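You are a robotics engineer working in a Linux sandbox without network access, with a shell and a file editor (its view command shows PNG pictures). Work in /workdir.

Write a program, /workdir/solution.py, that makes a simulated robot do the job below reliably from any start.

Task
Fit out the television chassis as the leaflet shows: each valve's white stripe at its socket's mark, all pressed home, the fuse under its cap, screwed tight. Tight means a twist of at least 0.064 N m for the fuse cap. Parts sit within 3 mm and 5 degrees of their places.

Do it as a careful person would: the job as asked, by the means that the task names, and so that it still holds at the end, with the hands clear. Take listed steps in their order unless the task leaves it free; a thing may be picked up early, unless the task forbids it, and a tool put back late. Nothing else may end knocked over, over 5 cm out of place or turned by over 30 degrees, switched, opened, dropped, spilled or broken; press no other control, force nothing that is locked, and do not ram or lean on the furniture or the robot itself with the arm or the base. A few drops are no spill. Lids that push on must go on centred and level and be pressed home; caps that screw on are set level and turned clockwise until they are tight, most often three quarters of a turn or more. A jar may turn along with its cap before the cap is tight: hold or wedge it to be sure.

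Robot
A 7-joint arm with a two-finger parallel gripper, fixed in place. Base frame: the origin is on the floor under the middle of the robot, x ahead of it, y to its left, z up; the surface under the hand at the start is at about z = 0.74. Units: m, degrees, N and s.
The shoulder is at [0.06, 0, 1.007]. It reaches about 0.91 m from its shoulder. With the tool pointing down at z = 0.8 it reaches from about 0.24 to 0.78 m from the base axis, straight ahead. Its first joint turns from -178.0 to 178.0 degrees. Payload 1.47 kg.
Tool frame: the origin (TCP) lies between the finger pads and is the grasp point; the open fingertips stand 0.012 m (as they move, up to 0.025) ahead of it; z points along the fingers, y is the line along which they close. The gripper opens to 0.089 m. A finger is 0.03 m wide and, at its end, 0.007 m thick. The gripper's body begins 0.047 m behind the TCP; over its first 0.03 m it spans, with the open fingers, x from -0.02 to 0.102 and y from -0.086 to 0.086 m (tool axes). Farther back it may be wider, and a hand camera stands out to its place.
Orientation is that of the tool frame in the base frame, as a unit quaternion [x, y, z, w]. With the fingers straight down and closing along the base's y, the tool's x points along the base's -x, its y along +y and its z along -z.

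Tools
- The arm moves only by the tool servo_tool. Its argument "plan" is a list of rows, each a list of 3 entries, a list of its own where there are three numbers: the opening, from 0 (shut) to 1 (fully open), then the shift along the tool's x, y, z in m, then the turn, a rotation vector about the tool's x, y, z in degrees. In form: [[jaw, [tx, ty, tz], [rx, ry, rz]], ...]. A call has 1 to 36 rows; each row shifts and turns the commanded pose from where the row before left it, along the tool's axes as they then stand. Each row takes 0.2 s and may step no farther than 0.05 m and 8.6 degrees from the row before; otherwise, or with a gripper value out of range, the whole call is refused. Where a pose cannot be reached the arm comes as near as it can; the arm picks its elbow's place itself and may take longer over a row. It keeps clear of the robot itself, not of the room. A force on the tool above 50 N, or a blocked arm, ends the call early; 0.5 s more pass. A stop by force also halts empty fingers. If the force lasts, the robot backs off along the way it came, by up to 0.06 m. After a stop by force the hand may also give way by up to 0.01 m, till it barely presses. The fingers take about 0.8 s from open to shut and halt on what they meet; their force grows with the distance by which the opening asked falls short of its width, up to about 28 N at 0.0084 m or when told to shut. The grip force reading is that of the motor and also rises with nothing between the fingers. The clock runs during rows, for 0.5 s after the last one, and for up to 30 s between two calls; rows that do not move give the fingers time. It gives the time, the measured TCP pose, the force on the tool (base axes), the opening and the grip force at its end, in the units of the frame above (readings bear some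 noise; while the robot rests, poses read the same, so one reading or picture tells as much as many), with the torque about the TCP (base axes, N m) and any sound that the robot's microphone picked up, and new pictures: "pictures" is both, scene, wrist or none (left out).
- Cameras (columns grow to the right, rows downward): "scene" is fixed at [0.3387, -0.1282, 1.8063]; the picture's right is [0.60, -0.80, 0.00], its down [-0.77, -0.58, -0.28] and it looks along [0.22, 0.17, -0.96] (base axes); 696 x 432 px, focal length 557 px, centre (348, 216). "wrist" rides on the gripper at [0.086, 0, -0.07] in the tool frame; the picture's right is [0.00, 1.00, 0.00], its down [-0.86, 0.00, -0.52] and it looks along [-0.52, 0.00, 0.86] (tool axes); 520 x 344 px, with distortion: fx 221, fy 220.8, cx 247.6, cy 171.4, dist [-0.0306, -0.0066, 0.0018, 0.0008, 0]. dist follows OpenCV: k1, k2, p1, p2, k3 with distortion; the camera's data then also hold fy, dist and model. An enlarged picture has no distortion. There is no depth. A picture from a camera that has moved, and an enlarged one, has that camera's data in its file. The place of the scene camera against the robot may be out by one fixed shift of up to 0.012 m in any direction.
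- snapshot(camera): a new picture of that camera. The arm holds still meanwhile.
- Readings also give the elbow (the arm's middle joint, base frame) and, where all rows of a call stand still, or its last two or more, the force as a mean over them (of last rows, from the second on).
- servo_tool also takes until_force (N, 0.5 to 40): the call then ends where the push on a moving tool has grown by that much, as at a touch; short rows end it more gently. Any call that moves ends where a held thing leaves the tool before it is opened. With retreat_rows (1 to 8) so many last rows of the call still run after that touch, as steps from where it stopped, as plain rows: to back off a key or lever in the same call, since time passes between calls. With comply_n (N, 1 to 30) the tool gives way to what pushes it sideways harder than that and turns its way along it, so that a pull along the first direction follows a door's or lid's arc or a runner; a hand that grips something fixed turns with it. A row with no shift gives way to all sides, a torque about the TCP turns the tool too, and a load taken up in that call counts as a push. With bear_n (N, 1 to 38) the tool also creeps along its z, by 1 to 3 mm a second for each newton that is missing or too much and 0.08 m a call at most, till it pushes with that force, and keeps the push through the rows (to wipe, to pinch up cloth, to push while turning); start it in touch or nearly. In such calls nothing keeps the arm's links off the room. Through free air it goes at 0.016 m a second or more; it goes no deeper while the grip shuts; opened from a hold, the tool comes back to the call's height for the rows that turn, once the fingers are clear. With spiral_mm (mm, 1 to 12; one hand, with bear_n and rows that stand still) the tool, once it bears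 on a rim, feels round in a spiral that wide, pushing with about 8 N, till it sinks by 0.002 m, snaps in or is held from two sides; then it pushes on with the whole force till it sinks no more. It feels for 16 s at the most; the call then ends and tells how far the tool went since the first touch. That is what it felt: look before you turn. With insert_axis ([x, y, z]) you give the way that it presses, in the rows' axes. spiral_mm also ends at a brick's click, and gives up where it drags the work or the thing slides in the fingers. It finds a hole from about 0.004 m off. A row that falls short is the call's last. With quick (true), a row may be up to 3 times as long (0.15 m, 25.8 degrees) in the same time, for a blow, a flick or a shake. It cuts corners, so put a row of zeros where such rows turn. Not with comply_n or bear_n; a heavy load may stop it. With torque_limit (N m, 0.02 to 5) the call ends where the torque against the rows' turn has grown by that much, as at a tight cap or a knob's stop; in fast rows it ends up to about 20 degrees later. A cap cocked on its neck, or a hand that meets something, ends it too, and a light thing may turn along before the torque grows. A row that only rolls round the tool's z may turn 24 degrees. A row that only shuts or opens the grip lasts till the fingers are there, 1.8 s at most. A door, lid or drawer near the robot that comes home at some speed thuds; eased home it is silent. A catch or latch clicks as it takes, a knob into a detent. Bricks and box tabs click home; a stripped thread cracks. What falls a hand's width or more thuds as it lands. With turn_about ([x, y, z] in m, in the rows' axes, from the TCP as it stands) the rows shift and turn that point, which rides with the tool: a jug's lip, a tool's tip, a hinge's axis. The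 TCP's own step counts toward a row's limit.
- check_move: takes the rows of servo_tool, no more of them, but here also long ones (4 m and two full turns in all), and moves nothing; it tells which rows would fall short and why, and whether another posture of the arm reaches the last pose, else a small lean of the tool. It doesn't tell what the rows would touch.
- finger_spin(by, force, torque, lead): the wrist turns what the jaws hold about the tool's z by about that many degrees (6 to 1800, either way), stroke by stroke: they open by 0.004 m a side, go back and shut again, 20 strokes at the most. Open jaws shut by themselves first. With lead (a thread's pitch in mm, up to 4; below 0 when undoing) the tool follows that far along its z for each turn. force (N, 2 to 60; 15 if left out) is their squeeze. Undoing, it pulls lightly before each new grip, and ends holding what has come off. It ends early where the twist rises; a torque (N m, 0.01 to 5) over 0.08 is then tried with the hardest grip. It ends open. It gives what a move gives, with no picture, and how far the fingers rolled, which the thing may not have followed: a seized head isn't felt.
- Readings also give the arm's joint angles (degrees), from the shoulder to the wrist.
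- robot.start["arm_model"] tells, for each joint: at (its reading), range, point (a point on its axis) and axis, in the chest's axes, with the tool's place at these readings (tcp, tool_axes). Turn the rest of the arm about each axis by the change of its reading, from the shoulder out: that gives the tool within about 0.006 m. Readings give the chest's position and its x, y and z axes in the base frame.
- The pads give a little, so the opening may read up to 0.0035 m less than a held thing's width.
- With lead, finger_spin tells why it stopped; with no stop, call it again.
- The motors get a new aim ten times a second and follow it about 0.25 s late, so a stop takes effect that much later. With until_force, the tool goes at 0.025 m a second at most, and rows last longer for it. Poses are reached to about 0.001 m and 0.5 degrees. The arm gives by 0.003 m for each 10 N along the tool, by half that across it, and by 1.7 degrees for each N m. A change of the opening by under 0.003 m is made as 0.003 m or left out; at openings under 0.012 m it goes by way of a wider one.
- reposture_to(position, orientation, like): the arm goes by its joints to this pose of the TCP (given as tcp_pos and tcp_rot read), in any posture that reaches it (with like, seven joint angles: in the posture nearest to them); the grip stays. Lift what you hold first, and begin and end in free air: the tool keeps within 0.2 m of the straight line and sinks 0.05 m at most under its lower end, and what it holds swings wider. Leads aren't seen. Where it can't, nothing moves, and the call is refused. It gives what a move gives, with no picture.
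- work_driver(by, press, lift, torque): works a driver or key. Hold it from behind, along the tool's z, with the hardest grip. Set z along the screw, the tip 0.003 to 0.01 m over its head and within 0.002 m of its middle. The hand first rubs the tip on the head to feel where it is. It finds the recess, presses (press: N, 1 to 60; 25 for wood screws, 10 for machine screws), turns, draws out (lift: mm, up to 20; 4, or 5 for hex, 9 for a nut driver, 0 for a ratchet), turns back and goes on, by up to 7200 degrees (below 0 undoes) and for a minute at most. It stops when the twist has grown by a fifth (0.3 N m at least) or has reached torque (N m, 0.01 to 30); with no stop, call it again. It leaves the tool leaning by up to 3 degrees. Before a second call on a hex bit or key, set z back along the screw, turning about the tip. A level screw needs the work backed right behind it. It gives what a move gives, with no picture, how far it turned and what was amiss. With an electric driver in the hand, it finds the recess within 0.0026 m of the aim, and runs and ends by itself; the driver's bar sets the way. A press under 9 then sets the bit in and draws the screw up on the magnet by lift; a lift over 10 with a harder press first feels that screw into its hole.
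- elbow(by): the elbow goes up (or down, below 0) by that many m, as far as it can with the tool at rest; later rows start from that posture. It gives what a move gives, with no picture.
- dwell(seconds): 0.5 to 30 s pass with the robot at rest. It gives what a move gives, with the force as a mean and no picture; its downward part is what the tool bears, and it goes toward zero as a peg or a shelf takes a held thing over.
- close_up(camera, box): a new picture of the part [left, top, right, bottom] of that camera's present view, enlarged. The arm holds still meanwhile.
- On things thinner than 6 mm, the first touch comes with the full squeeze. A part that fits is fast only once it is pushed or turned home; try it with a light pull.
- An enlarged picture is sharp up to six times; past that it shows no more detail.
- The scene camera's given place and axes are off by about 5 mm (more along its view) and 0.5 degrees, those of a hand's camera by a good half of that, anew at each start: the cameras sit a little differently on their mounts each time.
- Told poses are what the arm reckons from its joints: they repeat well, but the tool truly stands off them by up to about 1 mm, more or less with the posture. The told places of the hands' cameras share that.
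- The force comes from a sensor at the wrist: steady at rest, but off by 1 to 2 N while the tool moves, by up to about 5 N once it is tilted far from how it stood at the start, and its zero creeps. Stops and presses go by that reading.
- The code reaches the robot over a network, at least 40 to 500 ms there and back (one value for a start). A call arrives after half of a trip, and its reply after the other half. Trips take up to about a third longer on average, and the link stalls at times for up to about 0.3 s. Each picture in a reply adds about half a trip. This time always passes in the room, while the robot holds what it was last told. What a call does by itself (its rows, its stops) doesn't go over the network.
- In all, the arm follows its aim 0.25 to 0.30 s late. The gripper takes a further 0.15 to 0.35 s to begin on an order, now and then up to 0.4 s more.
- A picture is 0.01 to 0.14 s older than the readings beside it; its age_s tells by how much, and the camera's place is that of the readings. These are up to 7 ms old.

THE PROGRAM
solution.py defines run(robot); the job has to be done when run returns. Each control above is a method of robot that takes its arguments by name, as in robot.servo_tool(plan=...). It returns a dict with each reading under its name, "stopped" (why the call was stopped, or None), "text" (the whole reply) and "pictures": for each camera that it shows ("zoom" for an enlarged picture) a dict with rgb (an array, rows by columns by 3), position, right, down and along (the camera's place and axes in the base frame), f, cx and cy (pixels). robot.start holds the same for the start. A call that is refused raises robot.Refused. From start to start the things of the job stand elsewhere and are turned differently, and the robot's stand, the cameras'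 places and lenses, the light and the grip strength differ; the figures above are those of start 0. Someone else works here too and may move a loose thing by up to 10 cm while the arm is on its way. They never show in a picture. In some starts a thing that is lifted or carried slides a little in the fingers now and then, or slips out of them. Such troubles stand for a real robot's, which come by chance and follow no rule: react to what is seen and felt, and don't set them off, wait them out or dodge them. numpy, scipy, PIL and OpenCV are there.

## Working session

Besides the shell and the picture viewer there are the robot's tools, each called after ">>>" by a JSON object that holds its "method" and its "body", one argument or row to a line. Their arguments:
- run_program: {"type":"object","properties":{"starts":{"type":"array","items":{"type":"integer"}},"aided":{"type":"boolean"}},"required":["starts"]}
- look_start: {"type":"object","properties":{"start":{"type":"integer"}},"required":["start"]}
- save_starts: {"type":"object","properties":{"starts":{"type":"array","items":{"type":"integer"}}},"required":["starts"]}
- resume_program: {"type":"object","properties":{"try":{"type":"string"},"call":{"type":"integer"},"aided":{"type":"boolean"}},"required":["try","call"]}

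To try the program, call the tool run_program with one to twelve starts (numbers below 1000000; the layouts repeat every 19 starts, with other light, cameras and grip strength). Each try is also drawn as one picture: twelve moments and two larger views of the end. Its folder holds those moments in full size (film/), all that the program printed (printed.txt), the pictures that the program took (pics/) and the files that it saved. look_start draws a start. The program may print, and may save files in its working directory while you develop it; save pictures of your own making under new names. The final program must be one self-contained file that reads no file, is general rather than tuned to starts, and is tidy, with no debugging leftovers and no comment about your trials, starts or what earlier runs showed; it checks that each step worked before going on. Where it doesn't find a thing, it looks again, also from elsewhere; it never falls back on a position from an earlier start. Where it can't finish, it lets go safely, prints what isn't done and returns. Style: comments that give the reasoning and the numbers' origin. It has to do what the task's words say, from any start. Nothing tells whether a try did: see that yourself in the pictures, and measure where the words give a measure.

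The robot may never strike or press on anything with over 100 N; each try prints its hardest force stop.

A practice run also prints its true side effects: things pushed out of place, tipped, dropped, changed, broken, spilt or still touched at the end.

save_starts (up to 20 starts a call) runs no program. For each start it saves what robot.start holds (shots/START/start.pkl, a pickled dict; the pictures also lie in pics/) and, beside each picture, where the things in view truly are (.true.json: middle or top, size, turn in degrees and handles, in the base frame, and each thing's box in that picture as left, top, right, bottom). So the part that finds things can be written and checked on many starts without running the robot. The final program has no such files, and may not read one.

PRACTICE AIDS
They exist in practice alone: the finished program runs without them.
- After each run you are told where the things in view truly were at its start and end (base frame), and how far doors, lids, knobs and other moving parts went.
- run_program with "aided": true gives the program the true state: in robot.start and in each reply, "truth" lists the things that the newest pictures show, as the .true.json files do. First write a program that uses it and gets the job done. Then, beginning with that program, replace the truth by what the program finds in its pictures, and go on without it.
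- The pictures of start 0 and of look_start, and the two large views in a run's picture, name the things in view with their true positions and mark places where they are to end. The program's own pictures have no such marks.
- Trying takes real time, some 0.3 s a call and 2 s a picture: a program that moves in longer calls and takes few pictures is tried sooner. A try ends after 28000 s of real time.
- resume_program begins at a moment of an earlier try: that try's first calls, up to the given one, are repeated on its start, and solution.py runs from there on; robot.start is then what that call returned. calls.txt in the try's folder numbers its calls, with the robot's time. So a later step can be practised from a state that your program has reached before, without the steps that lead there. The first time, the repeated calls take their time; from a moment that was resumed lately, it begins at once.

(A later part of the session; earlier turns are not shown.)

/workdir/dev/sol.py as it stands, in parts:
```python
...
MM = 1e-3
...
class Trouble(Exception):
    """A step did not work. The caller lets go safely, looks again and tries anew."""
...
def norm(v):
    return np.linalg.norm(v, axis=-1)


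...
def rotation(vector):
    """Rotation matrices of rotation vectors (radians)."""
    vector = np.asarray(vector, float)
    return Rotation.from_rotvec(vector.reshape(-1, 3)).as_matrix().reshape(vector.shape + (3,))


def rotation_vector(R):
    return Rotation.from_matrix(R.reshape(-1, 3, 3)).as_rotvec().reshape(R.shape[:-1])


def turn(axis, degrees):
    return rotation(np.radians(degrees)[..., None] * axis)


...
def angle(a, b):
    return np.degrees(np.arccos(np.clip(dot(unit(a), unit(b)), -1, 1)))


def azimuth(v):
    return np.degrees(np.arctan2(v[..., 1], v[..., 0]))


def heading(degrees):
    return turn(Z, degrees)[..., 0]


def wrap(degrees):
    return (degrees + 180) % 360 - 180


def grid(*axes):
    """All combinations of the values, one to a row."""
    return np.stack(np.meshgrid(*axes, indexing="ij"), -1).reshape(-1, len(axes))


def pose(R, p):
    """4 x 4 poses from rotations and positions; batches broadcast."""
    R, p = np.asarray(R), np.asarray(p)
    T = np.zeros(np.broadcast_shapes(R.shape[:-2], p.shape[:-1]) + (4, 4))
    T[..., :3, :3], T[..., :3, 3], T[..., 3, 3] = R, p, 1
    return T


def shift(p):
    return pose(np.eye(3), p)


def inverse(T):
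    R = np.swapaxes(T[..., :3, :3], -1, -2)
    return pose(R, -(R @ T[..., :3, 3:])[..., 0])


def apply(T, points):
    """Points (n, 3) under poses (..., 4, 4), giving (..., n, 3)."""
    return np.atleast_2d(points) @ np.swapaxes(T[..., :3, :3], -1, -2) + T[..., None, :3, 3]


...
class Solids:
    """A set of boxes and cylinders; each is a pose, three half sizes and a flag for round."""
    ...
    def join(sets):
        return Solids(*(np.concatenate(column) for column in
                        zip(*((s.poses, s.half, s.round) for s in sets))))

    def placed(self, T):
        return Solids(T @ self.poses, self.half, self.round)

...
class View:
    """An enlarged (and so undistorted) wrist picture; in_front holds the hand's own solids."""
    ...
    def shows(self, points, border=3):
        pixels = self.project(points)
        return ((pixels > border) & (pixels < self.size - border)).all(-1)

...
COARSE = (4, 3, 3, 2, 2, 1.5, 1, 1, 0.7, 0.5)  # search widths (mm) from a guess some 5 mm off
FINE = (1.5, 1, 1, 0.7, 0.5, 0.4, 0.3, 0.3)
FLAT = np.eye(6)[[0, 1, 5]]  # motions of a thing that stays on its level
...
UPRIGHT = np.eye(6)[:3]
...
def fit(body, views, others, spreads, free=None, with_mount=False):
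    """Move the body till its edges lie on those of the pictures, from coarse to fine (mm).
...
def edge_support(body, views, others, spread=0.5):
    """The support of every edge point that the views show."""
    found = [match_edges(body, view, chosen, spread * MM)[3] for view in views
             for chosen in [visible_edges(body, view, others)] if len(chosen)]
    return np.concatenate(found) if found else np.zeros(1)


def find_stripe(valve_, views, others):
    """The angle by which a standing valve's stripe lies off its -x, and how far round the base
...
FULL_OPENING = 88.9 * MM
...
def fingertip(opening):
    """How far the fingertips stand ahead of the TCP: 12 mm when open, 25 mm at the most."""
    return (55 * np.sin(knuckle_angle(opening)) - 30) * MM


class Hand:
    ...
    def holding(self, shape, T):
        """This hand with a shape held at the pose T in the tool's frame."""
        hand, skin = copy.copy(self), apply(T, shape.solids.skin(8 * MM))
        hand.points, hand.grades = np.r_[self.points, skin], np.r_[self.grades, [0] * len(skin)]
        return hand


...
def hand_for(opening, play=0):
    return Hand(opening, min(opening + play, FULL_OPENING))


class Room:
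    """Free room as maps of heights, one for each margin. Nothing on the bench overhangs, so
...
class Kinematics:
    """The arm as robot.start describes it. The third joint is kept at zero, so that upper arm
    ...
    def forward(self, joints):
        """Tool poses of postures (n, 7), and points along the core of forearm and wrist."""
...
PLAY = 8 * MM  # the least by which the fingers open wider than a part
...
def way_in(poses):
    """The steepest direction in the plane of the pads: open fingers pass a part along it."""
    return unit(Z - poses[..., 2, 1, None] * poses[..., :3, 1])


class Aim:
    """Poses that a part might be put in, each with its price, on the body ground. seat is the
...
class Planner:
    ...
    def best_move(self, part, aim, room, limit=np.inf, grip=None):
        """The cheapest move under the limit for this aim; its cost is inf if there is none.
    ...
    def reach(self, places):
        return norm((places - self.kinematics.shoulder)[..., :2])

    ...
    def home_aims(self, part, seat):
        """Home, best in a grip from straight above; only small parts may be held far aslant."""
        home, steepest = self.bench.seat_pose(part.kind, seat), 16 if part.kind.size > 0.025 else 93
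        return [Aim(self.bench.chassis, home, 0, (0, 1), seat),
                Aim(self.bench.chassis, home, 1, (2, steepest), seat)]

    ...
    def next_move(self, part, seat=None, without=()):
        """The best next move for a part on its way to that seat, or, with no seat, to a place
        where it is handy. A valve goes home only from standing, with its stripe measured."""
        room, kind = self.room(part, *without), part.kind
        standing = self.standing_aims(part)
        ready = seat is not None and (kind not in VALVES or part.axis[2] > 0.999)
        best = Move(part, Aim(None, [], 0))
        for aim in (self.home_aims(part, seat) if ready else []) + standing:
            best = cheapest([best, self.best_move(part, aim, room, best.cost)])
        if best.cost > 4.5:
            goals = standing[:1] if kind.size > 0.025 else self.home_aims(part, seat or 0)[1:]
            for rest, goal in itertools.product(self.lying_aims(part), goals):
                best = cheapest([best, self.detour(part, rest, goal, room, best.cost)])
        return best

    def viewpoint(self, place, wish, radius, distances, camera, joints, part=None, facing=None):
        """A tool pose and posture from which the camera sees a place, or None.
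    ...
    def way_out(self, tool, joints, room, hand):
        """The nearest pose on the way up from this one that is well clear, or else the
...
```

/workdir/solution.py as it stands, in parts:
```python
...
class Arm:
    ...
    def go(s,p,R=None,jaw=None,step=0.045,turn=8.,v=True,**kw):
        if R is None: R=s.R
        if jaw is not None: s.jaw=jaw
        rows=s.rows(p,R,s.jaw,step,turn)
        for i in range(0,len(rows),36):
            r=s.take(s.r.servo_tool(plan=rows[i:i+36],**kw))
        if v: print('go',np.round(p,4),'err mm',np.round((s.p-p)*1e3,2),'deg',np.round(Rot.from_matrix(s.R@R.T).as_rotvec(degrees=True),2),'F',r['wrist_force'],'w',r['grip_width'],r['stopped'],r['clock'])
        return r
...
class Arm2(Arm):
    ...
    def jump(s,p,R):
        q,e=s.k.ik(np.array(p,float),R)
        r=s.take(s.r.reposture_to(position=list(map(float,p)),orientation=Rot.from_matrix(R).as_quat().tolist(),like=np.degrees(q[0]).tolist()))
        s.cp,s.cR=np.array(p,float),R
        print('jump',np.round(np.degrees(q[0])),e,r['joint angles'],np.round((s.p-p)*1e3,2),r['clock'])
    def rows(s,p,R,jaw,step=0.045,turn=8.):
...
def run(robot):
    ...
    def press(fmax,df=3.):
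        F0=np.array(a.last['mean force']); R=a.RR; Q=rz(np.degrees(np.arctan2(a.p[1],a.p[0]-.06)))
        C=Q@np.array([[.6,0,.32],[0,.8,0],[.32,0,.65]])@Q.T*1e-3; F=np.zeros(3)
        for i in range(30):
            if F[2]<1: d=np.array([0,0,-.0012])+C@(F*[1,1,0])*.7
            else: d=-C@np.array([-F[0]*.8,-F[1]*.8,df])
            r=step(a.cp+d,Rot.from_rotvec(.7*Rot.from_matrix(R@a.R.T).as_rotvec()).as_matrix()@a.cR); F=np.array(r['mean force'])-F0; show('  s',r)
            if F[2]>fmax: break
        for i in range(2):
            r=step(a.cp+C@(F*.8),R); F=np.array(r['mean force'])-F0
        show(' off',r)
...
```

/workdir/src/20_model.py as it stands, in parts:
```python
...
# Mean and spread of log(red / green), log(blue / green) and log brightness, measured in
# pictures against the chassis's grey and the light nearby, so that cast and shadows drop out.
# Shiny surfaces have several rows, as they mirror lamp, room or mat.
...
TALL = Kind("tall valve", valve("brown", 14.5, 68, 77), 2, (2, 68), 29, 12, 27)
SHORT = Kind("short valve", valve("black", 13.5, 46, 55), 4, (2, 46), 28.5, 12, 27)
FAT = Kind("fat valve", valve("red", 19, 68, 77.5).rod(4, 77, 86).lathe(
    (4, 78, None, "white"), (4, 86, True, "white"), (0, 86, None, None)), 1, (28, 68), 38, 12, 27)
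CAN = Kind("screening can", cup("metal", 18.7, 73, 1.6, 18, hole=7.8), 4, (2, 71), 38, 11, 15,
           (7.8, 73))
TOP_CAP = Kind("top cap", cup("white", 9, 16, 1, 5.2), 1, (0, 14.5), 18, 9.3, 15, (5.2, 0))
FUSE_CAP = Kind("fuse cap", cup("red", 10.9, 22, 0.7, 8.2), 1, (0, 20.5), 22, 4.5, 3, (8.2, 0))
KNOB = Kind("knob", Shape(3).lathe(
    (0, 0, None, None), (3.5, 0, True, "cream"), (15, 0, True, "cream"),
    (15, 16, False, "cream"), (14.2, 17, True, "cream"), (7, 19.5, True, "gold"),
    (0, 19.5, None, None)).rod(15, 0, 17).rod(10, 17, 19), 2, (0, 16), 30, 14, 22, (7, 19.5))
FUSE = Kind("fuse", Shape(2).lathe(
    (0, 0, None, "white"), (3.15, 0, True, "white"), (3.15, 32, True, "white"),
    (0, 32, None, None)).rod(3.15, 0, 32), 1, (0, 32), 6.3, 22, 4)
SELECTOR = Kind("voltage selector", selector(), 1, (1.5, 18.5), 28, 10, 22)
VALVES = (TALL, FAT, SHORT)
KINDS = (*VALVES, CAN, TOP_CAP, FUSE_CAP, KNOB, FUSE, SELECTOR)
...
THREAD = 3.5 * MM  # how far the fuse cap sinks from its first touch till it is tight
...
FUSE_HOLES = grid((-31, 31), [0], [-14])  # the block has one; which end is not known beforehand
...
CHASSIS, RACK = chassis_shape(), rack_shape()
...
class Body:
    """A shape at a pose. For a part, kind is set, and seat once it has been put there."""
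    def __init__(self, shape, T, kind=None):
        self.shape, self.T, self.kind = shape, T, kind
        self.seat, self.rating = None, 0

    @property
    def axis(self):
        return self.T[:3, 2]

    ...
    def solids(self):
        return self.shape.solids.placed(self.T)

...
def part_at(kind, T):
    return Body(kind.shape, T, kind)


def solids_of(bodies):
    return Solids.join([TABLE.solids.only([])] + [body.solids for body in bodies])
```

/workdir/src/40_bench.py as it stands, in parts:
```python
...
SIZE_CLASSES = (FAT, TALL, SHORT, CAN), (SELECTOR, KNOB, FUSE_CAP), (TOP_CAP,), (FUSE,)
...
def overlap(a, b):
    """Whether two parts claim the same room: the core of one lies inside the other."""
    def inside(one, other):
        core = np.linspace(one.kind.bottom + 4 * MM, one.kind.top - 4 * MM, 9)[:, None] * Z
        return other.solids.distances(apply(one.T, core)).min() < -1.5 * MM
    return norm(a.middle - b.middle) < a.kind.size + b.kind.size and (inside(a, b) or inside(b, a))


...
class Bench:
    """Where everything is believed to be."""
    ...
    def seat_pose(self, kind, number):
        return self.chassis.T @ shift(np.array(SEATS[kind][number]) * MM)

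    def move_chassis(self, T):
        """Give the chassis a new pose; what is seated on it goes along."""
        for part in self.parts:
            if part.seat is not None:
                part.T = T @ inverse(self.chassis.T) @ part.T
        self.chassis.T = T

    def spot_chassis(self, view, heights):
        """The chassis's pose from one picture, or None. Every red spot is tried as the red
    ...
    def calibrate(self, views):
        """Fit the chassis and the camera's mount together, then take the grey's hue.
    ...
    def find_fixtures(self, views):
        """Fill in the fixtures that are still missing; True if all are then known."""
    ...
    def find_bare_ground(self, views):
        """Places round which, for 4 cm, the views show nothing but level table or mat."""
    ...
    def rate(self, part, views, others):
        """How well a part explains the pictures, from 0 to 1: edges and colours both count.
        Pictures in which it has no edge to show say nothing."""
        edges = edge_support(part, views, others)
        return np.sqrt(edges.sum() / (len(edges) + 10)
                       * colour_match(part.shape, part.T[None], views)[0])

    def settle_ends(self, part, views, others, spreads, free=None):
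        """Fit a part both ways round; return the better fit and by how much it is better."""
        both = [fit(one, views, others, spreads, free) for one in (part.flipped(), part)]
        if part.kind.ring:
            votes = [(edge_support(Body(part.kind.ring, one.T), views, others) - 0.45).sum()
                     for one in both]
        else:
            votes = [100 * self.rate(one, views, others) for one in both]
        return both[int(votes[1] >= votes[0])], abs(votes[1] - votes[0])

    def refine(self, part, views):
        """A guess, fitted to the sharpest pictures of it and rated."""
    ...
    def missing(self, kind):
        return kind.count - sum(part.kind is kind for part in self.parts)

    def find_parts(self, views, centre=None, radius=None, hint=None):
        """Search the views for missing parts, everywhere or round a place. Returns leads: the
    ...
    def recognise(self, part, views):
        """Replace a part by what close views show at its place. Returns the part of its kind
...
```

```bash
cd /workdir && sed -i 's/others) - 0.45).sum()/others) - 0.38).sum()/' src/40_bench.py && cat > src/70_arm.py <<'E'


# ---------------------------------------------------------------------------------------------
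# The arm: moving, pressing and taking pictures
# ---------------------------------------------------------------------------------------------

# How far the arm yields (m/N) outward, sideways and upward. Most of it is in the joints, so a
# push straight down would also shove the chassis, which slides at about 6 N.
GIVE = np.array([[0.6, 0, 0.32], [0, 0.8, 0], [0.32, 0, 0.65]]) * MM


class Arm:
    """The robot's calls in terms of poses. tool is the measured pose; aim is the commanded one,
    from which rows count; load is the part in the hand and its pose in the tool's frame."""

    def __init__(self, robot, optics):
        self.robot, self.optics = robot, optics
        self.read(robot.start)
        self.aim, self.opening, self.load = self.tool, FULL_OPENING, None
        self.kinematics = Kinematics(robot.start, self.tool)
        wrist = robot.start["pictures"]["wrist"]
        axes = np.transpose([wrist["right"], wrist["down"], wrist["along"]])
        self.camera = inverse(self.tool) @ pose(axes, wrist["position"])
        self.f, self.centre = wrist["f"], np.array([wrist["cx"], wrist["cy"]])
        self.size = np.array(np.shape(wrist["rgb"])[1::-1])

    @property
    def hand(self):
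        if self.load:
            return hand_for(self.load[0].kind.width).holding(self.load[0].shape, self.load[1])
        return hand_for(self.opening)

    def read(self, reply):
        self.tool = pose(Rotation.from_quat(reply["tcp_rot"]).as_matrix(), reply["tcp_pos"])
        self.joints, self.width = np.array(reply["joint angles"]), reply["grip_width"]
        self.force = np.array(reply.get("mean force", reply["wrist_force"]))

    def holds(self, kind):
        """The pads give by up to 3.5 mm; any other width means that something else is held."""
        return -4 * MM < self.width - kind.width < 2 * MM

    def check(self, reply):
        self.read(reply)
        if reply["stopped"]:
            self.aim = self.tool
            raise Trouble(reply["stopped"])
        if self.load and self.width < self.load[0].kind.width - 4 * MM:
            raise Trouble(f"the {self.load[0].kind.name} has left the fingers")

    def slide(self, target, stride=0.015, **options):
        """Go straight to a pose, and rest for two rows so that the force is read as a mean."""
        change, jaw = inverse(self.aim) @ target, float(self.opening / FULL_OPENING)
        spin = rotation_vector(change[:3, :3])
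        count = int(max(norm(change[:3, 3]) / stride, np.degrees(norm(spin)) / 6)) + 1
        rows = [[jaw, (rotation(-k * spin / count) @ change[:3, 3] / count).tolist(),
                 np.degrees(spin / count).tolist()] for k in range(count)]
        rows += [[jaw, [0, 0, 0], [0, 0, 0]]] * 2
        self.aim = target
        for first in range(0, len(rows), 36):
            self.check(self.robot.servo_tool(plan=rows[first:first + 36], **options))

    def approach(self, target):
        """Go close to things: slowly, stopping at a touch, and making good what falls short."""
        self.slide(target, until_force=5)
        if norm(self.tool[:3, 3] - target[:3, 3]) > 4 * MM:
            self.aim = self.tool
            raise Trouble("the arm falls short")
        if norm(self.tool[:3, 3] - target[:3, 3]) > 0.7 * MM:
            self.slide(shift(target[:3, 3] - self.tool[:3, 3]) @ self.aim)

    def grip(self, opening):
        self.opening = opening
        row = [float(opening / FULL_OPENING), [0, 0, 0], [0, 0, 0]]
        self.read(self.robot.servo_tool(plan=[row]))

    def rest(self, seconds=0.6):
        self.check(self.robot.dwell(seconds=seconds))

    def hop(self, joints, target=None):
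        """Go straight in the joints to a posture; target is its exact pose, if that matters."""
        target = self.kinematics.forward(joints[None])[0][0] if target is None else target
        try:
            reply = self.robot.reposture_to(
                position=target[:3, 3].tolist(), like=joints.tolist(),
                orientation=Rotation.from_matrix(target[:3, :3]).as_quat().tolist())
        except self.robot.Refused:  # then the same way in rows
            count = int(np.abs(joints - self.joints).max() / 10) + 2
            for waypoint in self.kinematics.forward(np.linspace(self.joints, joints, count))[0][1:]:
                self.slide(waypoint, 0.04)
            self.slide(target)
        else:
            self.aim = target
            self.check(reply)

    def press(self, goal, push, rim=np.inf):
        """Lower the tool toward goal till it bears push, then take the load off again.
        Returns the height above goal that it came down to.

        Each step adds 3 N and lets most of the sideways force go, so the part centres itself on
        chamfers. Higher up than rim it pushes with 9 N at most: a valve passes its mouth at 7 N.
        """
        def step(move):
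            upright = rotation(0.7 * rotation_vector(goal[:3, :3] @ self.tool[:3, :3].T))
            self.slide(pose(upright @ self.aim[:3, :3], self.aim[:3, 3] + move))
            return self.force - zero

        outward = turn(Z, azimuth(goal[:3, 3] - self.kinematics.shoulder))
        give, zero, load = outward @ GIVE @ outward.T, self.force, np.zeros(3)
        for _ in range(45):
            height = self.tool[2, 3] - goal[2, 3]
            if load[2] > (push if height < rim else min(push, 9)) or height < -5 * MM:
                break
            if load[2] > 1:
                load = step(give @ (load * [0.8, 0.8, 0] - min(3, push) * Z))
            else:
                load = step(give @ (load * [0.7, 0.7, 0]) - 1.4 * MM * Z)
        for _ in range(4):
            if load[2] > 2.5:
                self.aim = pose(goal[:3, :3], self.aim[:3, 3])
                load = step(give @ (0.8 * load))
        return height

    def picture(self, place, radius):
        """An enlarged picture of what lies within a radius of a place."""
        local = apply(inverse(self.tool @ self.camera), place)[0]
        centre = self.centre + self.f * local[:2] / max(local[2], 0.02)
        half = max(self.f * radius / max(local[2], 0.02), self.size[1] / 12) * np.array([1.5, 1])
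        low = np.clip(centre - half, 0, self.size - 24)
        box = np.r_[low, np.clip(centre + half, low + 24, self.size)].astype(int)
        picture = self.robot.close_up(camera="wrist", box=box.tolist())["pictures"]["zoom"]
        return View(picture, self.optics, hand_for(round(self.width, 3)).fingers.placed(self.tool))
E
cat > src/75_scout.py <<'E'


# ---------------------------------------------------------------------------------------------
# Getting about the bench and looking at things
# ---------------------------------------------------------------------------------------------

def toward(heading_, tilt):
    """The direction that leans from the vertical by tilt toward that heading."""
    return turn(Z, heading_) @ turn(Y, tilt) @ Z


class Scout:
    def __init__(self, arm, bench, planner):
        self.arm, self.bench, self.planner = arm, bench, planner

    def withdraw(self, room=None):
        """Rise straight up till the hand, and what it holds, are well clear."""
        arm = self.arm
        clear, _ = self.planner.way_out(arm.aim, arm.joints, room or self.planner.room(), arm.hand)
        if norm(clear[:3, 3] - arm.aim[:3, 3]) > 6 * MM:
            arm.slide(clear)

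    def travel(self, target, joints):
        room = self.planner.room()
        self.withdraw(room)
        route = self.planner.route(self.arm.joints, joints, room, self.arm.hand)
        if route is None:
            raise Trouble("no free way for the arm")
        for posture in route[:-1]:
            self.arm.hop(posture)
        self.arm.hop(joints, target)
        self.arm.rest()  # the arm lags, and a picture is older than the pose told with it

    def hover(self, tool, joints):
        """Go to where the way in to a tool pose begins."""
        self.travel(*self.planner.way_out(tool, joints, self.planner.room(), self.arm.hand))

    def look(self, place, wishes, radius, distances=(0.2, 0.24, 0.29), part=None, facing=None):
        """Views of a place from about these directions, as far as the arm can get there."""
        arm, views = self.arm, []
        self.withdraw()
        for wish in wishes:
            found = self.planner.viewpoint(place, wish, radius, distances, arm.camera, arm.joints,
                                           part, facing)
            if not found:
                continue
            if arm.opening < FULL_OPENING:  # open fingers hide least; there must be room first
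                self.travel(*found)
                arm.grip(FULL_OPENING)
            else:
                self.travel(*found)
            views.append(arm.picture(place, radius))
        return views

    def find_chassis(self):
        """Find the chassis from high up, and return views of it from all round."""
        bench = self.bench
        for x, y in ((0.55, 0), (0.55, 0.3), (0.55, -0.3), (0.4, 0), (0.4, 0.4), (0.4, -0.4)):
            bench.chassis = None
            for view in self.look(np.array([x, y, 0.78]), [Z], 0.3, (0.44, 0.48), facing=0):
                T = bench.spot_chassis(view, (0.766, 0.786, 0.806))  # the table is at about 0.74
                bench.chassis = T if T is None else Body(CHASSIS, T)
            if not bench.chassis:
                continue
            views = []
            for facing, tilt in ((0, -16), (0, 24), (90, 10), (150, -6), (0, -30), (-90, 10), (-150, -6)):
                views += self.look(bench.chassis.middle + [0.02, -0.02, 0.01],
                                   [toward(facing, -tilt)], 0.085, (0.25, 0.29), facing=facing)
            if bench.calibrate(views) > 0.45:
                return views
        raise Trouble("the chassis is not in sight")

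    def sweep(self, wish):
        """Overlapping views of the whole bench."""
        middle, views = self.bench.chassis.middle * [1, 1, 0] + self.bench.table.middle * Z, []
        for row, x in enumerate((-0.16, 0.02, 0.18)):
            for y in np.linspace(-0.5, 0.46, 7)[::1 - row % 2 * 2]:
                place = middle + [x, y, 0]
                views += self.look(place, [wish], 0.16, (0.36, 0.4), facing=azimuth(place) / 2)
        return views

    def survey(self):
        """Build the model of the bench."""
        bench = self.bench
        close, views = self.find_chassis(), []
        for wish in (Z, toward(90, 20), toward(-90, 20)):
            views += self.sweep(wish)
            if not bench.mat:  # more views of the chassis tell the camera's mount better
                spots = apply(bench.chassis.T, grid((-0.06, 0.06), (-0.12, 0, 0.06), [0]))
                bench.calibrate(close + [view for view in views if view.shows(spots).sum() > 1])
            if bench.find_fixtures(views):
                bench.find_bare_ground(views)
                return self.collect(views)
        raise Trouble("mat, rack, block or leaflet are not in sight")

    def collect(self, views, centre=None, radius=None):
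        """Add the missing parts that these views show, each after a close look."""
        bench = self.bench
        known = list(bench.parts)
        leads = bench.find_parts(views, centre, radius)
        for part in sorted(set(bench.parts) - set(known), key=lambda part: part.middle[1]):
            if part in bench.parts:
                self.inspect(part)
        holes = [part_at(FUSE, shift(hole)) for hole in apply(bench.block.T, FUSE_HOLES * MM)]
        holes.sort(key=lambda fuse: -bench.refine(part_at(FUSE, fuse.T), views).rating)
        for lead in holes + leads[:10]:
            rivals = next(kinds for kinds in SIZE_CLASSES if lead.kind in kinds)
            if any(map(bench.missing, rivals)) and not any(overlap(lead, part) for part in bench.parts):
                self.inspect(lead)

    def inspect(self, part):
        """Look closely at the place of a part. Returns the part as found there, or None.
        The ends of a part tell which way round it is, so a lying one is seen from both."""
        for _ in range(2):
            if abs(part.axis[2]) > 0.9:
                first, tilts = azimuth(-part.middle), ((0, 42), (120, 36), (240, 36))
            else:
                first, tilts = azimuth(part.axis), ((0, 42), (90, 0), (180, 42))
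            views = self.look(part.middle, [toward(first + turn_, tilt) for turn_, tilt in tilts],
                              part.kind.size + 0.022, part=part)
            before, part = part, self.bench.recognise(part, views)
            if part is None:
                return None
            part.views = views
            if norm(part.middle - before.middle) < 0.015 and abs(part.axis @ before.axis) > 0.8:
                break
        return part

    def search(self, kind, place):
        """Look for a missing part round the place where it last was, then everywhere."""
        bench = self.bench
        if place is not None:
            place, views = place * [1, 1, 0] + bench.table.middle * Z, []
            for step in [0 * X, *0.08 * heading(np.arange(45, 360, 90))]:
                views += self.look(place + step, [Z], 0.13, (0.3, 0.34, 0.38))
            self.collect(views, place, 0.16)
        for wish in (Z, toward(90, 25), toward(-90, 25)):
            if bench.missing(kind):
                self.collect(self.sweep(wish))

    def read_stripe(self, valve_):
        """How far a standing valve's stripe lies off its -x, or None if it cannot be seen.
        Seen within 25 degrees of head-on, it is measured to a degree."""
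        others, views = self.bench.solids(valve_), list(valve_.views)
        spare = list(azimuth(-valve_.middle) + np.array([180, 60, -60, 150, -150, 90, -90]))
        while True:
            stripe = find_stripe(valve_, views, others)
            if not spare or stripe and stripe[1] < 25:
                return stripe and stripe[0]
            side = spare.pop(0)
            if stripe:
                side, spare = azimuth(-valve_.T[:3, 0]) + stripe[0], []
            views += self.look(valve_.T[:3, 3] + 0.015 * Z, [toward(side, 45)], 0.04, part=valve_)
E
cat > src/80_job.py <<'E'


# ---------------------------------------------------------------------------------------------
# The job
# ---------------------------------------------------------------------------------------------

ORDER = TALL, FAT, TOP_CAP, SHORT, CAN, SELECTOR, FUSE, FUSE_CAP, KNOB  # as on the leaflet
# Where to try if a part lands on its seat's rim; chamfers catch it from 1.1 mm off or more.
RIM_SEARCH = [0 * X, *1.3 * MM * heading(np.arange(0, 360, 60)),
              *2.6 * MM * heading(np.arange(0, 360, 40))]


class Job:
    def __init__(self, robot):
        self.bench = Bench()
        self.arm = Arm(robot, self.bench.optics)
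        self.planner = Planner(self.bench, self.arm.kinematics)
        self.scout = Scout(self.arm, self.bench, self.planner)
        self.taken_from = None  # tool pose and posture in which the part in the hand was gripped
        self.last_place = {}  # for each kind, where one was last handled or missed

    def loose(self, kind):
        return [part for part in self.bench.parts if part.kind is kind and part.seat is None]

    def undone(self):
        done = [(part.kind, part.seat) for part in self.bench.parts]
        return [(kind, seat) for kind in ORDER for seat in range(kind.count)
                if (kind, seat) not in done]

    def opening_for(self, part, tool):
        """As wide as the room round a grip allows."""
        room, width = self.planner.room(part), part.kind.width
        for play in (18 * MM, 12 * MM):
            if room.clear(hand_for(width, play), tool[None], Room.SNUG)[0]:
                return width + play
        return width + PLAY

    def pick(self, move):
        """Take a part. A last picture from just above shows whether it is still there."""
        arm, bench, part = self.arm, self.bench, move.part
        tool = part.T @ move.grip
        self.scout.withdraw()
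        arm.grip(self.opening_for(part, tool))
        self.scout.hover(tool, move.pick_joints)
        views, others = [arm.picture(part.middle, part.kind.size + 0.012)], bench.solids(part)
        seen = fit(part_at(part.kind, part.T), views, others, FINE, UPRIGHT[:2])
        edges = edge_support(seen, views, others)
        if len(edges) > 20:
            if edges.mean() < 0.35 or norm(seen.middle - part.middle) > 2.5 * MM:
                raise Trouble(f"the {part.kind.name} is not where it was")
            part.T = seen.T
        arm.approach(part.T @ move.grip)
        tool = arm.tool
        arm.grip(0)
        if not arm.holds(part.kind):
            arm.grip(self.opening_for(part, tool))
            raise Trouble(f"the fingers did not close on the {part.kind.name}")
        bench.parts.remove(part)
        arm.load, self.taken_from = (part, inverse(move.grip)), (tool, move.pick_joints)
        arm.slide(shift(0.015 * way_in(tool)) @ arm.aim, 0.005)

    def has_slid(self):
        """Look at the part in the hand, and note its new pose if it has slid between the pads."""
        arm, nothing = self.arm, solids_of([])
        part, T = arm.load
        expected = part_at(part.kind, arm.tool @ T)
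        views = [arm.picture(expected.middle, part.kind.size + 0.008)]
        x, y, z = arm.tool[:3, :3].T
        free = [[*x, 0, 0, 0], [*z, 0, 0, 0], [0, 0, 0, *y]]
        seen = max((fit(part_at(part.kind, expected.T), views, nothing, spreads, free)
                    for spreads in (FINE, COARSE + FINE)),
                   key=lambda one: edge_support(one, views, nothing).mean())
        gain = edge_support(seen, views, nothing).mean() - edge_support(expected, views, nothing).mean()
        ends = np.outer([part.kind.bottom, part.kind.top], Z)
        if gain < 0.2 or norm(apply(seen.T, ends) - apply(expected.T, ends)).max() < 2 * MM:
            return False
        arm.load = part, inverse(arm.tool) @ seen.T
        return True

    def locate_chassis(self, views):
        """Follow the chassis if it has been shifted."""
        bench = self.bench
        others = bench.solids(bench.chassis)
        if self.arm.load:
            others = Solids.join([others, self.arm.load[0].shape.solids.placed(
                self.arm.tool @ self.arm.load[1])])
        seen = max((fit(Body(CHASSIS, bench.chassis.T), views, others, spreads, FLAT)
                    for spreads in (FINE, COARSE + FINE)),
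                   key=lambda body: edge_support(body, views, others).mean())
        edges = edge_support(seen, views, others)
        if len(edges) > 60 and edges.mean() > 0.35:
            bench.move_chassis(seen.T)

    def bring(self, move):
        """Carry the part in the hand to just above its target; returns the tool's pose there."""
        arm, part, aim = self.arm, move.part, move.aim
        rise = shift((3 * MM + (0 if aim.seat is None else part.kind.mouth)) * Z)
        for _ in range(4):
            goal = move.target @ move.grip
            self.scout.hover(goal, move.place_joints)
            if not self.has_slid():
                if aim.seat is not None:
                    before = self.bench.chassis.T
                    self.locate_chassis([arm.picture(move.target[:3, 3], 0.08)])
                    goal = self.bench.chassis.T @ inverse(before) @ goal
                    aim.targets = self.bench.seat_pose(part.kind, aim.seat)[None]
                arm.approach(rise @ goal)
                if not self.has_slid():
                    return goal
            move = self.planner.best_move(part, aim, self.planner.room(), grip=inverse(arm.load[1]))
            if move.cost == np.inf:
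                break
        raise Trouble(f"the {part.kind.name} has slid too far in the fingers")

    def insert(self, kind, goal):
        """Press the part in the hand home, feeling round for the seat if it lands on the rim."""
        goal, rim = shift(THREAD * (kind is FUSE_CAP) * Z) @ goal, kind.mouth - 2 * MM
        for offset in RIM_SEARCH:
            self.arm.slide(shift(offset + (kind.mouth + 1.5 * MM) * Z) @ goal)
            if self.arm.press(shift(offset) @ goal, kind.push, rim) < rim:
                return
            self.arm.slide(shift(2 * MM * Z) @ self.arm.aim)
        raise Trouble(f"the {kind.name} does not find its seat")

    def release(self, T):
        """Let go of the part in the hand, which is then taken to be at the pose T."""
        part, self.arm.load = self.arm.load[0], None
        part.T = T
        self.arm.grip(self.opening_for(part, self.arm.tool))
        self.bench.parts.append(part)
        self.last_place[part.kind] = part.middle

    def tighten(self):
        """Screw the fuse cap in the hand down. It is tight at 0.064 N m; half as much again
        allows for the wrist's noise. The thread's pitch is 2 mm."""
        arm = self.arm
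        for _ in range(8):
            reply = arm.robot.finger_spin(by=360, force=25, torque=0.1, lead=2)
            arm.read(reply)
            arm.aim = arm.tool
            if "twist" in (reply["stopped"] or ""):
                return True
        return False

    def push_down(self, part):
        """Press a part that stands too high in its seat home with the shut fingertips."""
        arm, kind = self.arm, part.kind
        tips = part.T @ pose(turn(Z, np.arange(0, 360, 15)) @ turn(X, 180),
                             (kind.top + fingertip(0)) * Z)
        joints, costs = self.planner.rate(tips, np.zeros(len(tips)), self.planner.room(part),
                                          hand_for(0), np.inf)
        if costs.min() < np.inf:
            arm.grip(0)
            self.scout.hover(tips[costs.argmin()], joints[costs.argmin()])
            arm.approach(shift(3 * MM * Z) @ tips[costs.argmin()])
            arm.press(shift(-kind.mouth * Z) @ tips[costs.argmin()], kind.push + 3)

    def seat_error(self, part, seat):
        """Look at a part in its seat. Returns how far it is off sideways and upward and by what
        angle, or None if it is not there."""
        bench, kind = self.bench, part.kind
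        front = azimuth(-bench.chassis.T[:3, 0])
        views = self.scout.look(part.middle, [toward(front, 48), toward(front + 65, 48),
                                              toward(front - 65, 48)], kind.size + 0.03, part=part)
        self.locate_chassis(views)
        others, home = bench.solids(part), bench.seat_pose(kind, seat)
        seen = max((fit(part_at(kind, shift(rise * kind.mouth * Z) @ part.T), views, others, COARSE[4:])
                    for rise in (0, 0.4, 0.8)), key=lambda one: edge_support(one, views, others).mean())
        if edge_support(seen, views, others).mean() < 0.35:
            return None
        part.T, off = seen.T, seen.middle - part_at(kind, home).middle
        turned = [angle(seen.axis, Z)]
        if kind in VALVES:
            stripe = find_stripe(part, views, others)
            turned.append(abs(wrap(stripe[0] + azimuth(part.T[:3, 0]) - azimuth(home[:3, 0])))
                          if stripe else 180)
        return norm(off[:2]), off[2], max(turned)

    def confirm(self, part, seat):
        """Count a part as seated if it is well within the 3 mm and 5 degrees asked."""
        for pushes in range(3):
            error = self.seat_error(part, seat)
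            if error is None or error[0] > 2.5 * MM or error[2] > 4:
                break
            if error[1] < 2 * MM:
                part.seat, part.T = seat, self.bench.seat_pose(part.kind, seat)
                return
            if pushes < 2 and part.kind is not FUSE_CAP:
                self.push_down(part)
        raise Trouble(f"the {part.kind.name} is not right in its seat")

    def carry_out(self, move):
        part, seat = move.part, move.aim.seat
        self.pick(move)
        goal = self.bring(move)
        T = goal @ self.arm.load[1]
        if seat is None:
            self.arm.press(goal, 1.5)
            return self.release(T)
        self.insert(part.kind, goal)
        tight = part.kind is not FUSE_CAP or self.tighten()
        self.release(T)
        if not tight:
            raise Trouble("the fuse cap does not tighten")
        self.confirm(part, seat)

    def recover(self):
        """After a trouble: put back what is still in the hand, and get clear."""
        arm = self.arm
        arm.read(arm.robot.dwell(seconds=1))
        arm.aim = arm.tool
        if arm.load and not arm.holds(arm.load[0].kind):
            self.last_place[arm.load[0].kind], arm.load = arm.tool[:3, 3], None
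        if arm.load:
            tool, joints = self.taken_from
            try:
                self.scout.hover(tool, joints)
                arm.slide(shift(0.012 * Z) @ tool, until_force=5)
                arm.press(tool, 1.5)
            except Trouble:
                pass  # it has touched down early, or has gone; either way it is let go here
            self.release(arm.tool @ arm.load[1])

    def examine(self, part):
        """The part as a fresh look shows it, a standing valve with its stripe at its -x."""
        self.last_place[part.kind] = part.middle
        found = self.scout.inspect(part)
        if found is None:
            raise Trouble(f"the {part.kind.name} has gone")
        if found.kind in VALVES and found.axis[2] > 0.999:
            stripe = self.scout.read_stripe(found)
            found.keyed = stripe is not None
            found.T = found.T @ pose(turn(Z, stripe or 0), 0 * Z)
        return found

    def next_move(self, kind, seat):
        """The next move toward filling a seat: of a part of that kind if any can be gripped,
        standing and near ones first, else of a neighbour that is in the way."""
        planner = self.planner
        parts = sorted(self.loose(kind), key=lambda part: planner.reach(part.middle) - part.axis[2])
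        for k, part in enumerate(parts):
            parts[k] = part = self.examine(part)
            move = planner.next_move(part, seat)
            if move.cost < np.inf:
                return move
        for part in parts:
            near = sorted((other for other in self.bench.parts if other.seat is None),
                          key=lambda other: norm(other.middle - part.middle))
            for other in near[1:4]:
                if (planner.next_move(part, seat, [other]).cost < np.inf
                        and planner.next_move(other).cost < np.inf):
                    move = planner.next_move(self.examine(other))
                    if move.cost < np.inf:
                        return move
        raise Trouble(f"no way to grip a {kind.name}")

    def fill(self, kind, seat):
        """Fill one seat; False if that does not succeed."""
        for _ in range(12):
            try:
                if not self.loose(kind):
                    self.scout.search(kind, self.last_place.get(kind))
                if not self.loose(kind):
                    return False
                self.carry_out(self.next_move(kind, seat))
                if (kind, seat) not in self.undone():
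                    return True
            except Trouble as trouble:
                print(f"{trouble}; trying again")
                self.recover()
        return False

    def run(self):
        try:
            self.scout.survey()
            while self.undone() and self.fill(*self.undone()[0]):
                pass
            self.scout.look(self.bench.chassis.middle, [toward(180, 30)], 0.16, (0.4, 0.45))
        except Trouble as trouble:
            print(trouble)
            self.recover()
        for kind, seat in self.undone():
            print(f"not done: {kind.name} {seat + 1}")


def run(robot):
    Job(robot).run()
E
python - <<'E'
p='/workdir/src/20_model.py'; s=open(p).read()
s=s.replace("self.seat, self.rating = None, 0\n","self.seat, self.rating, self.views, self.keyed = None, 0, [], False\n")
open(p,'w').write(s)
p='/workdir/src/60_plan.py'; s=open(p).read()
s=s.replace("(kind not in VALVES or part.axis[2] > 0.999)","(kind not in VALVES or part.keyed)")
s=s.replace('''        return [Aim(self.bench.chassis, home, 0, (0, 1), seat),
                Aim(self.bench.chassis, home, 1, (2, steepest), seat)]''','''        aims = [Aim(self.bench.chassis, home, 0, (0, 1), seat),
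                Aim(self.bench.chassis, home, 1, (2, steepest), seat)]
        return aims[:1] if part.kind is FUSE_CAP else aims  # it is screwed on in the same grip''')
s=s.replace("goals = standing[:1] if kind.size > 0.025 else self.home_aims(part, seat or 0)[1:]","""upright_first = kind.size > 0.025 or kind is FUSE_CAP
            goals = standing[:1] if upright_first else self.home_aims(part, seat or 0)[1:]""")
open(p,'w').write(s)
E
cat > dev/trace.py <<'E'


# ---- development trace (not part of the final program)
import time as _time, pickle as _pickle, traceback as _tb
np.set_printoptions(suppress=True, linewidth=200, precision=1)
class _Proxy:
    def __init__(s, robot):
        s._r = robot; s.start = robot.start; s.Refused = robot.Refused; s.calls = 0; s.pics = 0; s.clock = 0; s.truth = {}; s.last = {}; s.newest = []
    def __getattr__(s, name):
        f = getattr(s._r, name)
        def call(**kw):
            s.calls += 1
            try: r = f(**kw)
            except s.Refused as e: _log('   REFUSED', name, e); raise
            s.clock = r.get('clock', s.clock); s.last = r
            if name == 'close_up':
                s.pics += 1; r['pictures']['zoom']['n'] = s.pics; s.newest = r.get('truth') or []
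            if r.get('heard') or r.get('stopped'): _log('   !', name, r.get('heard'), r.get('stopped'), r.get('wrist_force'))
            return r
        return call
_P = None; _J = None; _F = None; _T0 = _time.time(); _S = []
def _log(*a):
    _F.write('%4d %4d %4d %4d ' % (_time.time() - _T0, _P.clock, _P.calls, _P.pics) + ' '.join(str(x) for x in a) + '\n'); _F.flush()
_NAME = {'tall valve': TALL, 'short valve': SHORT, 'fat valve': FAT, 'screening can': CAN, 'valve top cap': TOP_CAP, 'fuse cap': FUSE_CAP, 'round knob': KNOB, 'cartridge fuse': FUSE, 'voltage selector': SELECTOR}
def _d(p):
    if p is None: return 'None'
    return '%s(%.1f,%.1f,%.1f|t%.0f a%.0f r%.2f)' % (p.kind.name, *p.middle * 1e3, angle(p.axis, Z), azimuth(p.axis if abs(p.axis[2]) < .999 else p.T[:3, 0]), p.rating)
def _t(p):
    if p is None: return ''
    c = [x for x in _P.newest if _NAME.get(x['name']) is p.kind]
    if not c: return 'T-'
    x = min(c, key=lambda x: norm(p.middle - x['centre']))
    return 'T%s t%s y%s' % ((np.array(x['centre']) - p.middle) * 1e3, x['tilt'], x['yaw'])
def _state(tag, **extra):
    b = _J.bench
    _S.append(dict(tag=tag, calls=_P.calls, pics=_P.pics, mount=b.optics.mount.copy(), grey=b.optics.grey.copy(), colours=b.optics.colours.copy(), bare=b.bare,
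        fixtures={k: getattr(b, k).T.copy() for k in ('chassis', 'table', 'mat', 'rack', 'block', 'leaflet') if getattr(b, k)},
        parts=[(p.kind.name, p.T.copy(), p.seat, p.keyed) for p in b.parts], joints=_J.arm.joints, tool=_J.arm.tool, truth=_P.newest, **extra))
    return 's%d' % (len(_S) - 1)
_PICS = {}
def _wrap(cls, name, before=None, after=None):
    f = getattr(cls, name)
    def g(self, *a, **k):
        t = _time.time(); n = before(self, *a, **k) if before else None
        r = f(self, *a, **k)
        if after: after(self, r, n, _time.time() - t, *a, **k)
        return r
    setattr(cls, name, g)
def _m(m):
    if m.cost == np.inf: return 'NONE ' + _d(m.part)
    a = m.part.T @ m.grip; c = m.target @ m.grip; b = _J.bench; G = {id(b.table): 'table', id(b.rack): 'rack', id(b.chassis): 'chassis'}
    return '%s -> %s %s t%.0f %s cost %.2f pitch %.0f tilt %.0f/%.0f roll %.0f %s %s' % (_d(m.part), G.get(id(m.aim.ground)), m.aim.seat, angle(m.target[:3, 2], Z), m.target[:3, 3] * 1e3, m.cost, angle(m.grip[:3, 2], -Z), angle(a[:3, 2], -Z), angle(c[:3, 2], -Z), abs(90 - angle(a[:3, 1], Z)), m.pick_joints.astype(int), m.place_joints.astype(int))
_wrap(View, '__init__', after=lambda s, r, n, t, picture, optics, in_front: (setattr(s, 'n', picture.get('n')), _PICS.__setitem__(s.n, (_J.arm.tool, _J.arm.width, _P.newest))))
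_wrap(Bench, 'calibrate', after=lambda s, r, n, t, views: _log('calibrate', len(views), 'sup %.2f' % r, s.chassis.T[:3, 3] * 1e3, '%.2f' % azimuth(s.chassis.T[:3, 0]), s.optics.mount[:3] * 1e3, np.degrees(s.optics.mount[3:]) * 10))
_wrap(Bench, 'find_fixtures', after=lambda s, r, n, t, views: _log('fixtures', r, [(f.middle * 1e3).astype(int).tolist() for f in s.fixtures]))
_wrap(Scout, 'collect', lambda s, views, *a: _log('collect', _state('collect', views=[v.n for v in views], args=a)), lambda s, r, n, t, *a: _log('collected; missing', [k.name for k in KINDS if s.bench.missing(k)]))
_wrap(Bench, 'recognise', lambda s, part, views: (_d(part), _state('recognise', views=[v.n for v in views], part=(part.kind.name, part.T.copy()))), lambda s, r, n, t, part, views: _log(' recognise', n[1], len(views), n[0], '=>', _d(r), _t(r)))
_wrap(Scout, 'read_stripe', after=lambda s, r, n, t, v: _log(' stripe', r if r is None else 'yaw %.1f' % wrap(azimuth(v.T[:3, 0]) + r - 90), _t(v)))
_wrap(Planner, 'next_move', lambda s, part, *a: _state('plan', part=(part.kind.name, part.T.copy())), lambda s, r, n, t, *a: _log('plan', n, _m(r), '%.1fs' % t))
_wrap(Job, 'pick', lambda s, m: (m.part.middle, _state('pick', part=(m.part.kind.name, m.part.T.copy()), grip=m.grip)), lambda s, r, n, t, m: _log(' picked', n[1], 'w %.1f' % (s.arm.width * 1e3), 'corr', (m.part.middle - n[0]) * 1e3))
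def _held(s): return part_at(s.arm.load[0].kind, s.arm.tool @ s.arm.load[1])
_wrap(Job, 'has_slid', lambda s: _state('slid', part=(s.arm.load[0].kind.name, s.arm.tool @ s.arm.load[1])), lambda s, r, n, t: _log(' slid', n, r, _d(_held(s)), _t(_held(s))))
_wrap(Job, 'locate_chassis', lambda s, v: (s.bench.chassis.T, _state('chassis', views=[x.n for x in v])), lambda s, r, n, t, v: _log(' chassis', n[1], (s.bench.chassis.T - n[0])[:3, 3] * 1e3, s.bench.chassis.T[:3, 3] * 1e3, '%.2f' % azimuth(s.bench.chassis.T[:3, 0])))
_wrap(Job, 'seat_error', lambda s, p, seat: _state('seat', part=(p.kind.name, p.T.copy()), seat=seat), lambda s, r, n, t, p, seat: _log(' seat', n, r and '%.1f %.1f %.1f' % (r[0] * 1e3, r[1] * 1e3, r[2]), _d(p), _t(p)))
_PRESS = None
def _slid(s, r, n, t, *a, **k):
    if _PRESS is not None: _PRESS[2].append('%.1f:%.0f' % ((s.tool[2, 3] - _PRESS[0][2, 3]) * 1e3, s.force[2] - _PRESS[1][2])); _PRESS[3].append(norm((s.force - _PRESS[1])[:2]))
def _press0(s, goal, *a):
    global _PRESS
    _PRESS = (goal, s.force, [], [0])
def _press1(s, r, n, t, goal, *a):
    global _PRESS
    _log(' press', ' '.join(_PRESS[2]), 'lat %.1f' % max(_PRESS[3]), 'off', (s.tool - goal)[:2, 3] * 1e3); _PRESS = None
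_wrap(Arm, 'slide', after=_slid); _wrap(Arm, 'press', _press0, _press1)
def _hop(s, r, n, t, joints, target=None):
    if np.abs(s.joints - joints).max() > 12 or norm(s.tool[:3, 3] - s.aim[:3, 3]) > .004: _log('   hop off', joints.astype(int), s.joints.astype(int), (s.tool - s.aim)[:3, 3] * 1e3)
_wrap(Arm, 'hop', after=_hop)
_wrap(Arm, 'approach', after=lambda s, r, n, t, T: (norm((s.aim - T)[:3, 3]) > 0 or np.degrees(norm(rotation_vector(s.tool[:3, :3].T @ T[:3, :3]))) > .8) and _log('   approach corr', (s.aim - T)[:3, 3] * 1e3, np.degrees(rotation_vector(s.tool[:3, :3].T @ T[:3, :3]))))
_wrap(Planner, 'viewpoint', after=lambda s, r, n, t, place, wish, *a: r is None and _log('   no viewpoint', place * 1e3, wish))
_init = Trouble.__init__
def _trouble(s, *a):
    global _PRESS
    _init(s, *a); _log('TROUBLE', _state('trouble'), *a, _PRESS and ' '.join(_PRESS[2]) or ''); _PRESS = None
Trouble.__init__ = _trouble
def run(robot):
    global _P, _J, _F
    _F = open('log.txt', 'w'); _P = _Proxy(robot); _J = Job(_P)
    try: _J.run()
    except BaseException: _log(_tb.format_exc()); print(_tb.format_exc()[-900:])
    _state('end'); _pickle.dump((_S, _PICS, {k: v for k, v in robot.start.items() if k != 'pictures'}), open('states.pkl', 'wb'))
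    print('real %d s, clock %d, calls %d, pics %d, undone %d' % (_time.time() - _T0, _P.clock, _P.calls, _P.pics, len(_J.undone())))
E
cat > build.sh <<'E'
#!/bin/sh
# dev/sol.py = the plain program; solution.py = with the development trace unless "final" is given
cd /workdir; cat src/*.py > dev/sol.py
if [ "$1" = final ]; then cp dev/sol.py solution.py; else cat dev/sol.py dev/trace.py > solution.py; fi
E
./build.sh; python -c "import solution"; cat runs/014*/calls.txt | head -5; ls runs/008_start2/pics | head -4; cat dev/data.py
```

```text
1 1.6 s servo_tool
2 4.4 s reposture_to
3 5.6 s servo_tool
4 6.3 s servo_tool
5 8.0 s servo_tool
000_scene.json
000_scene.png
000_wrist.json
000_wrist.png
import json,glob,numpy as np
from PIL import Image
def load(run):
    T=json.load(open(run+'/tags.json')); out=[]
    for f,tg in zip(sorted(glob.glob(run+'/pics/*_zoom.png')),T['tags']):
        d=json.load(open(f[:-4]+'.json')); d={k:(np.array(v) if isinstance(v,list) else v) for k,v in d.items()}
        d['rgb']=np.array(Image.open(f).convert('RGB')); d['tag']=tg[0]; d['file']=f; out.append(d)
    return out,T
```

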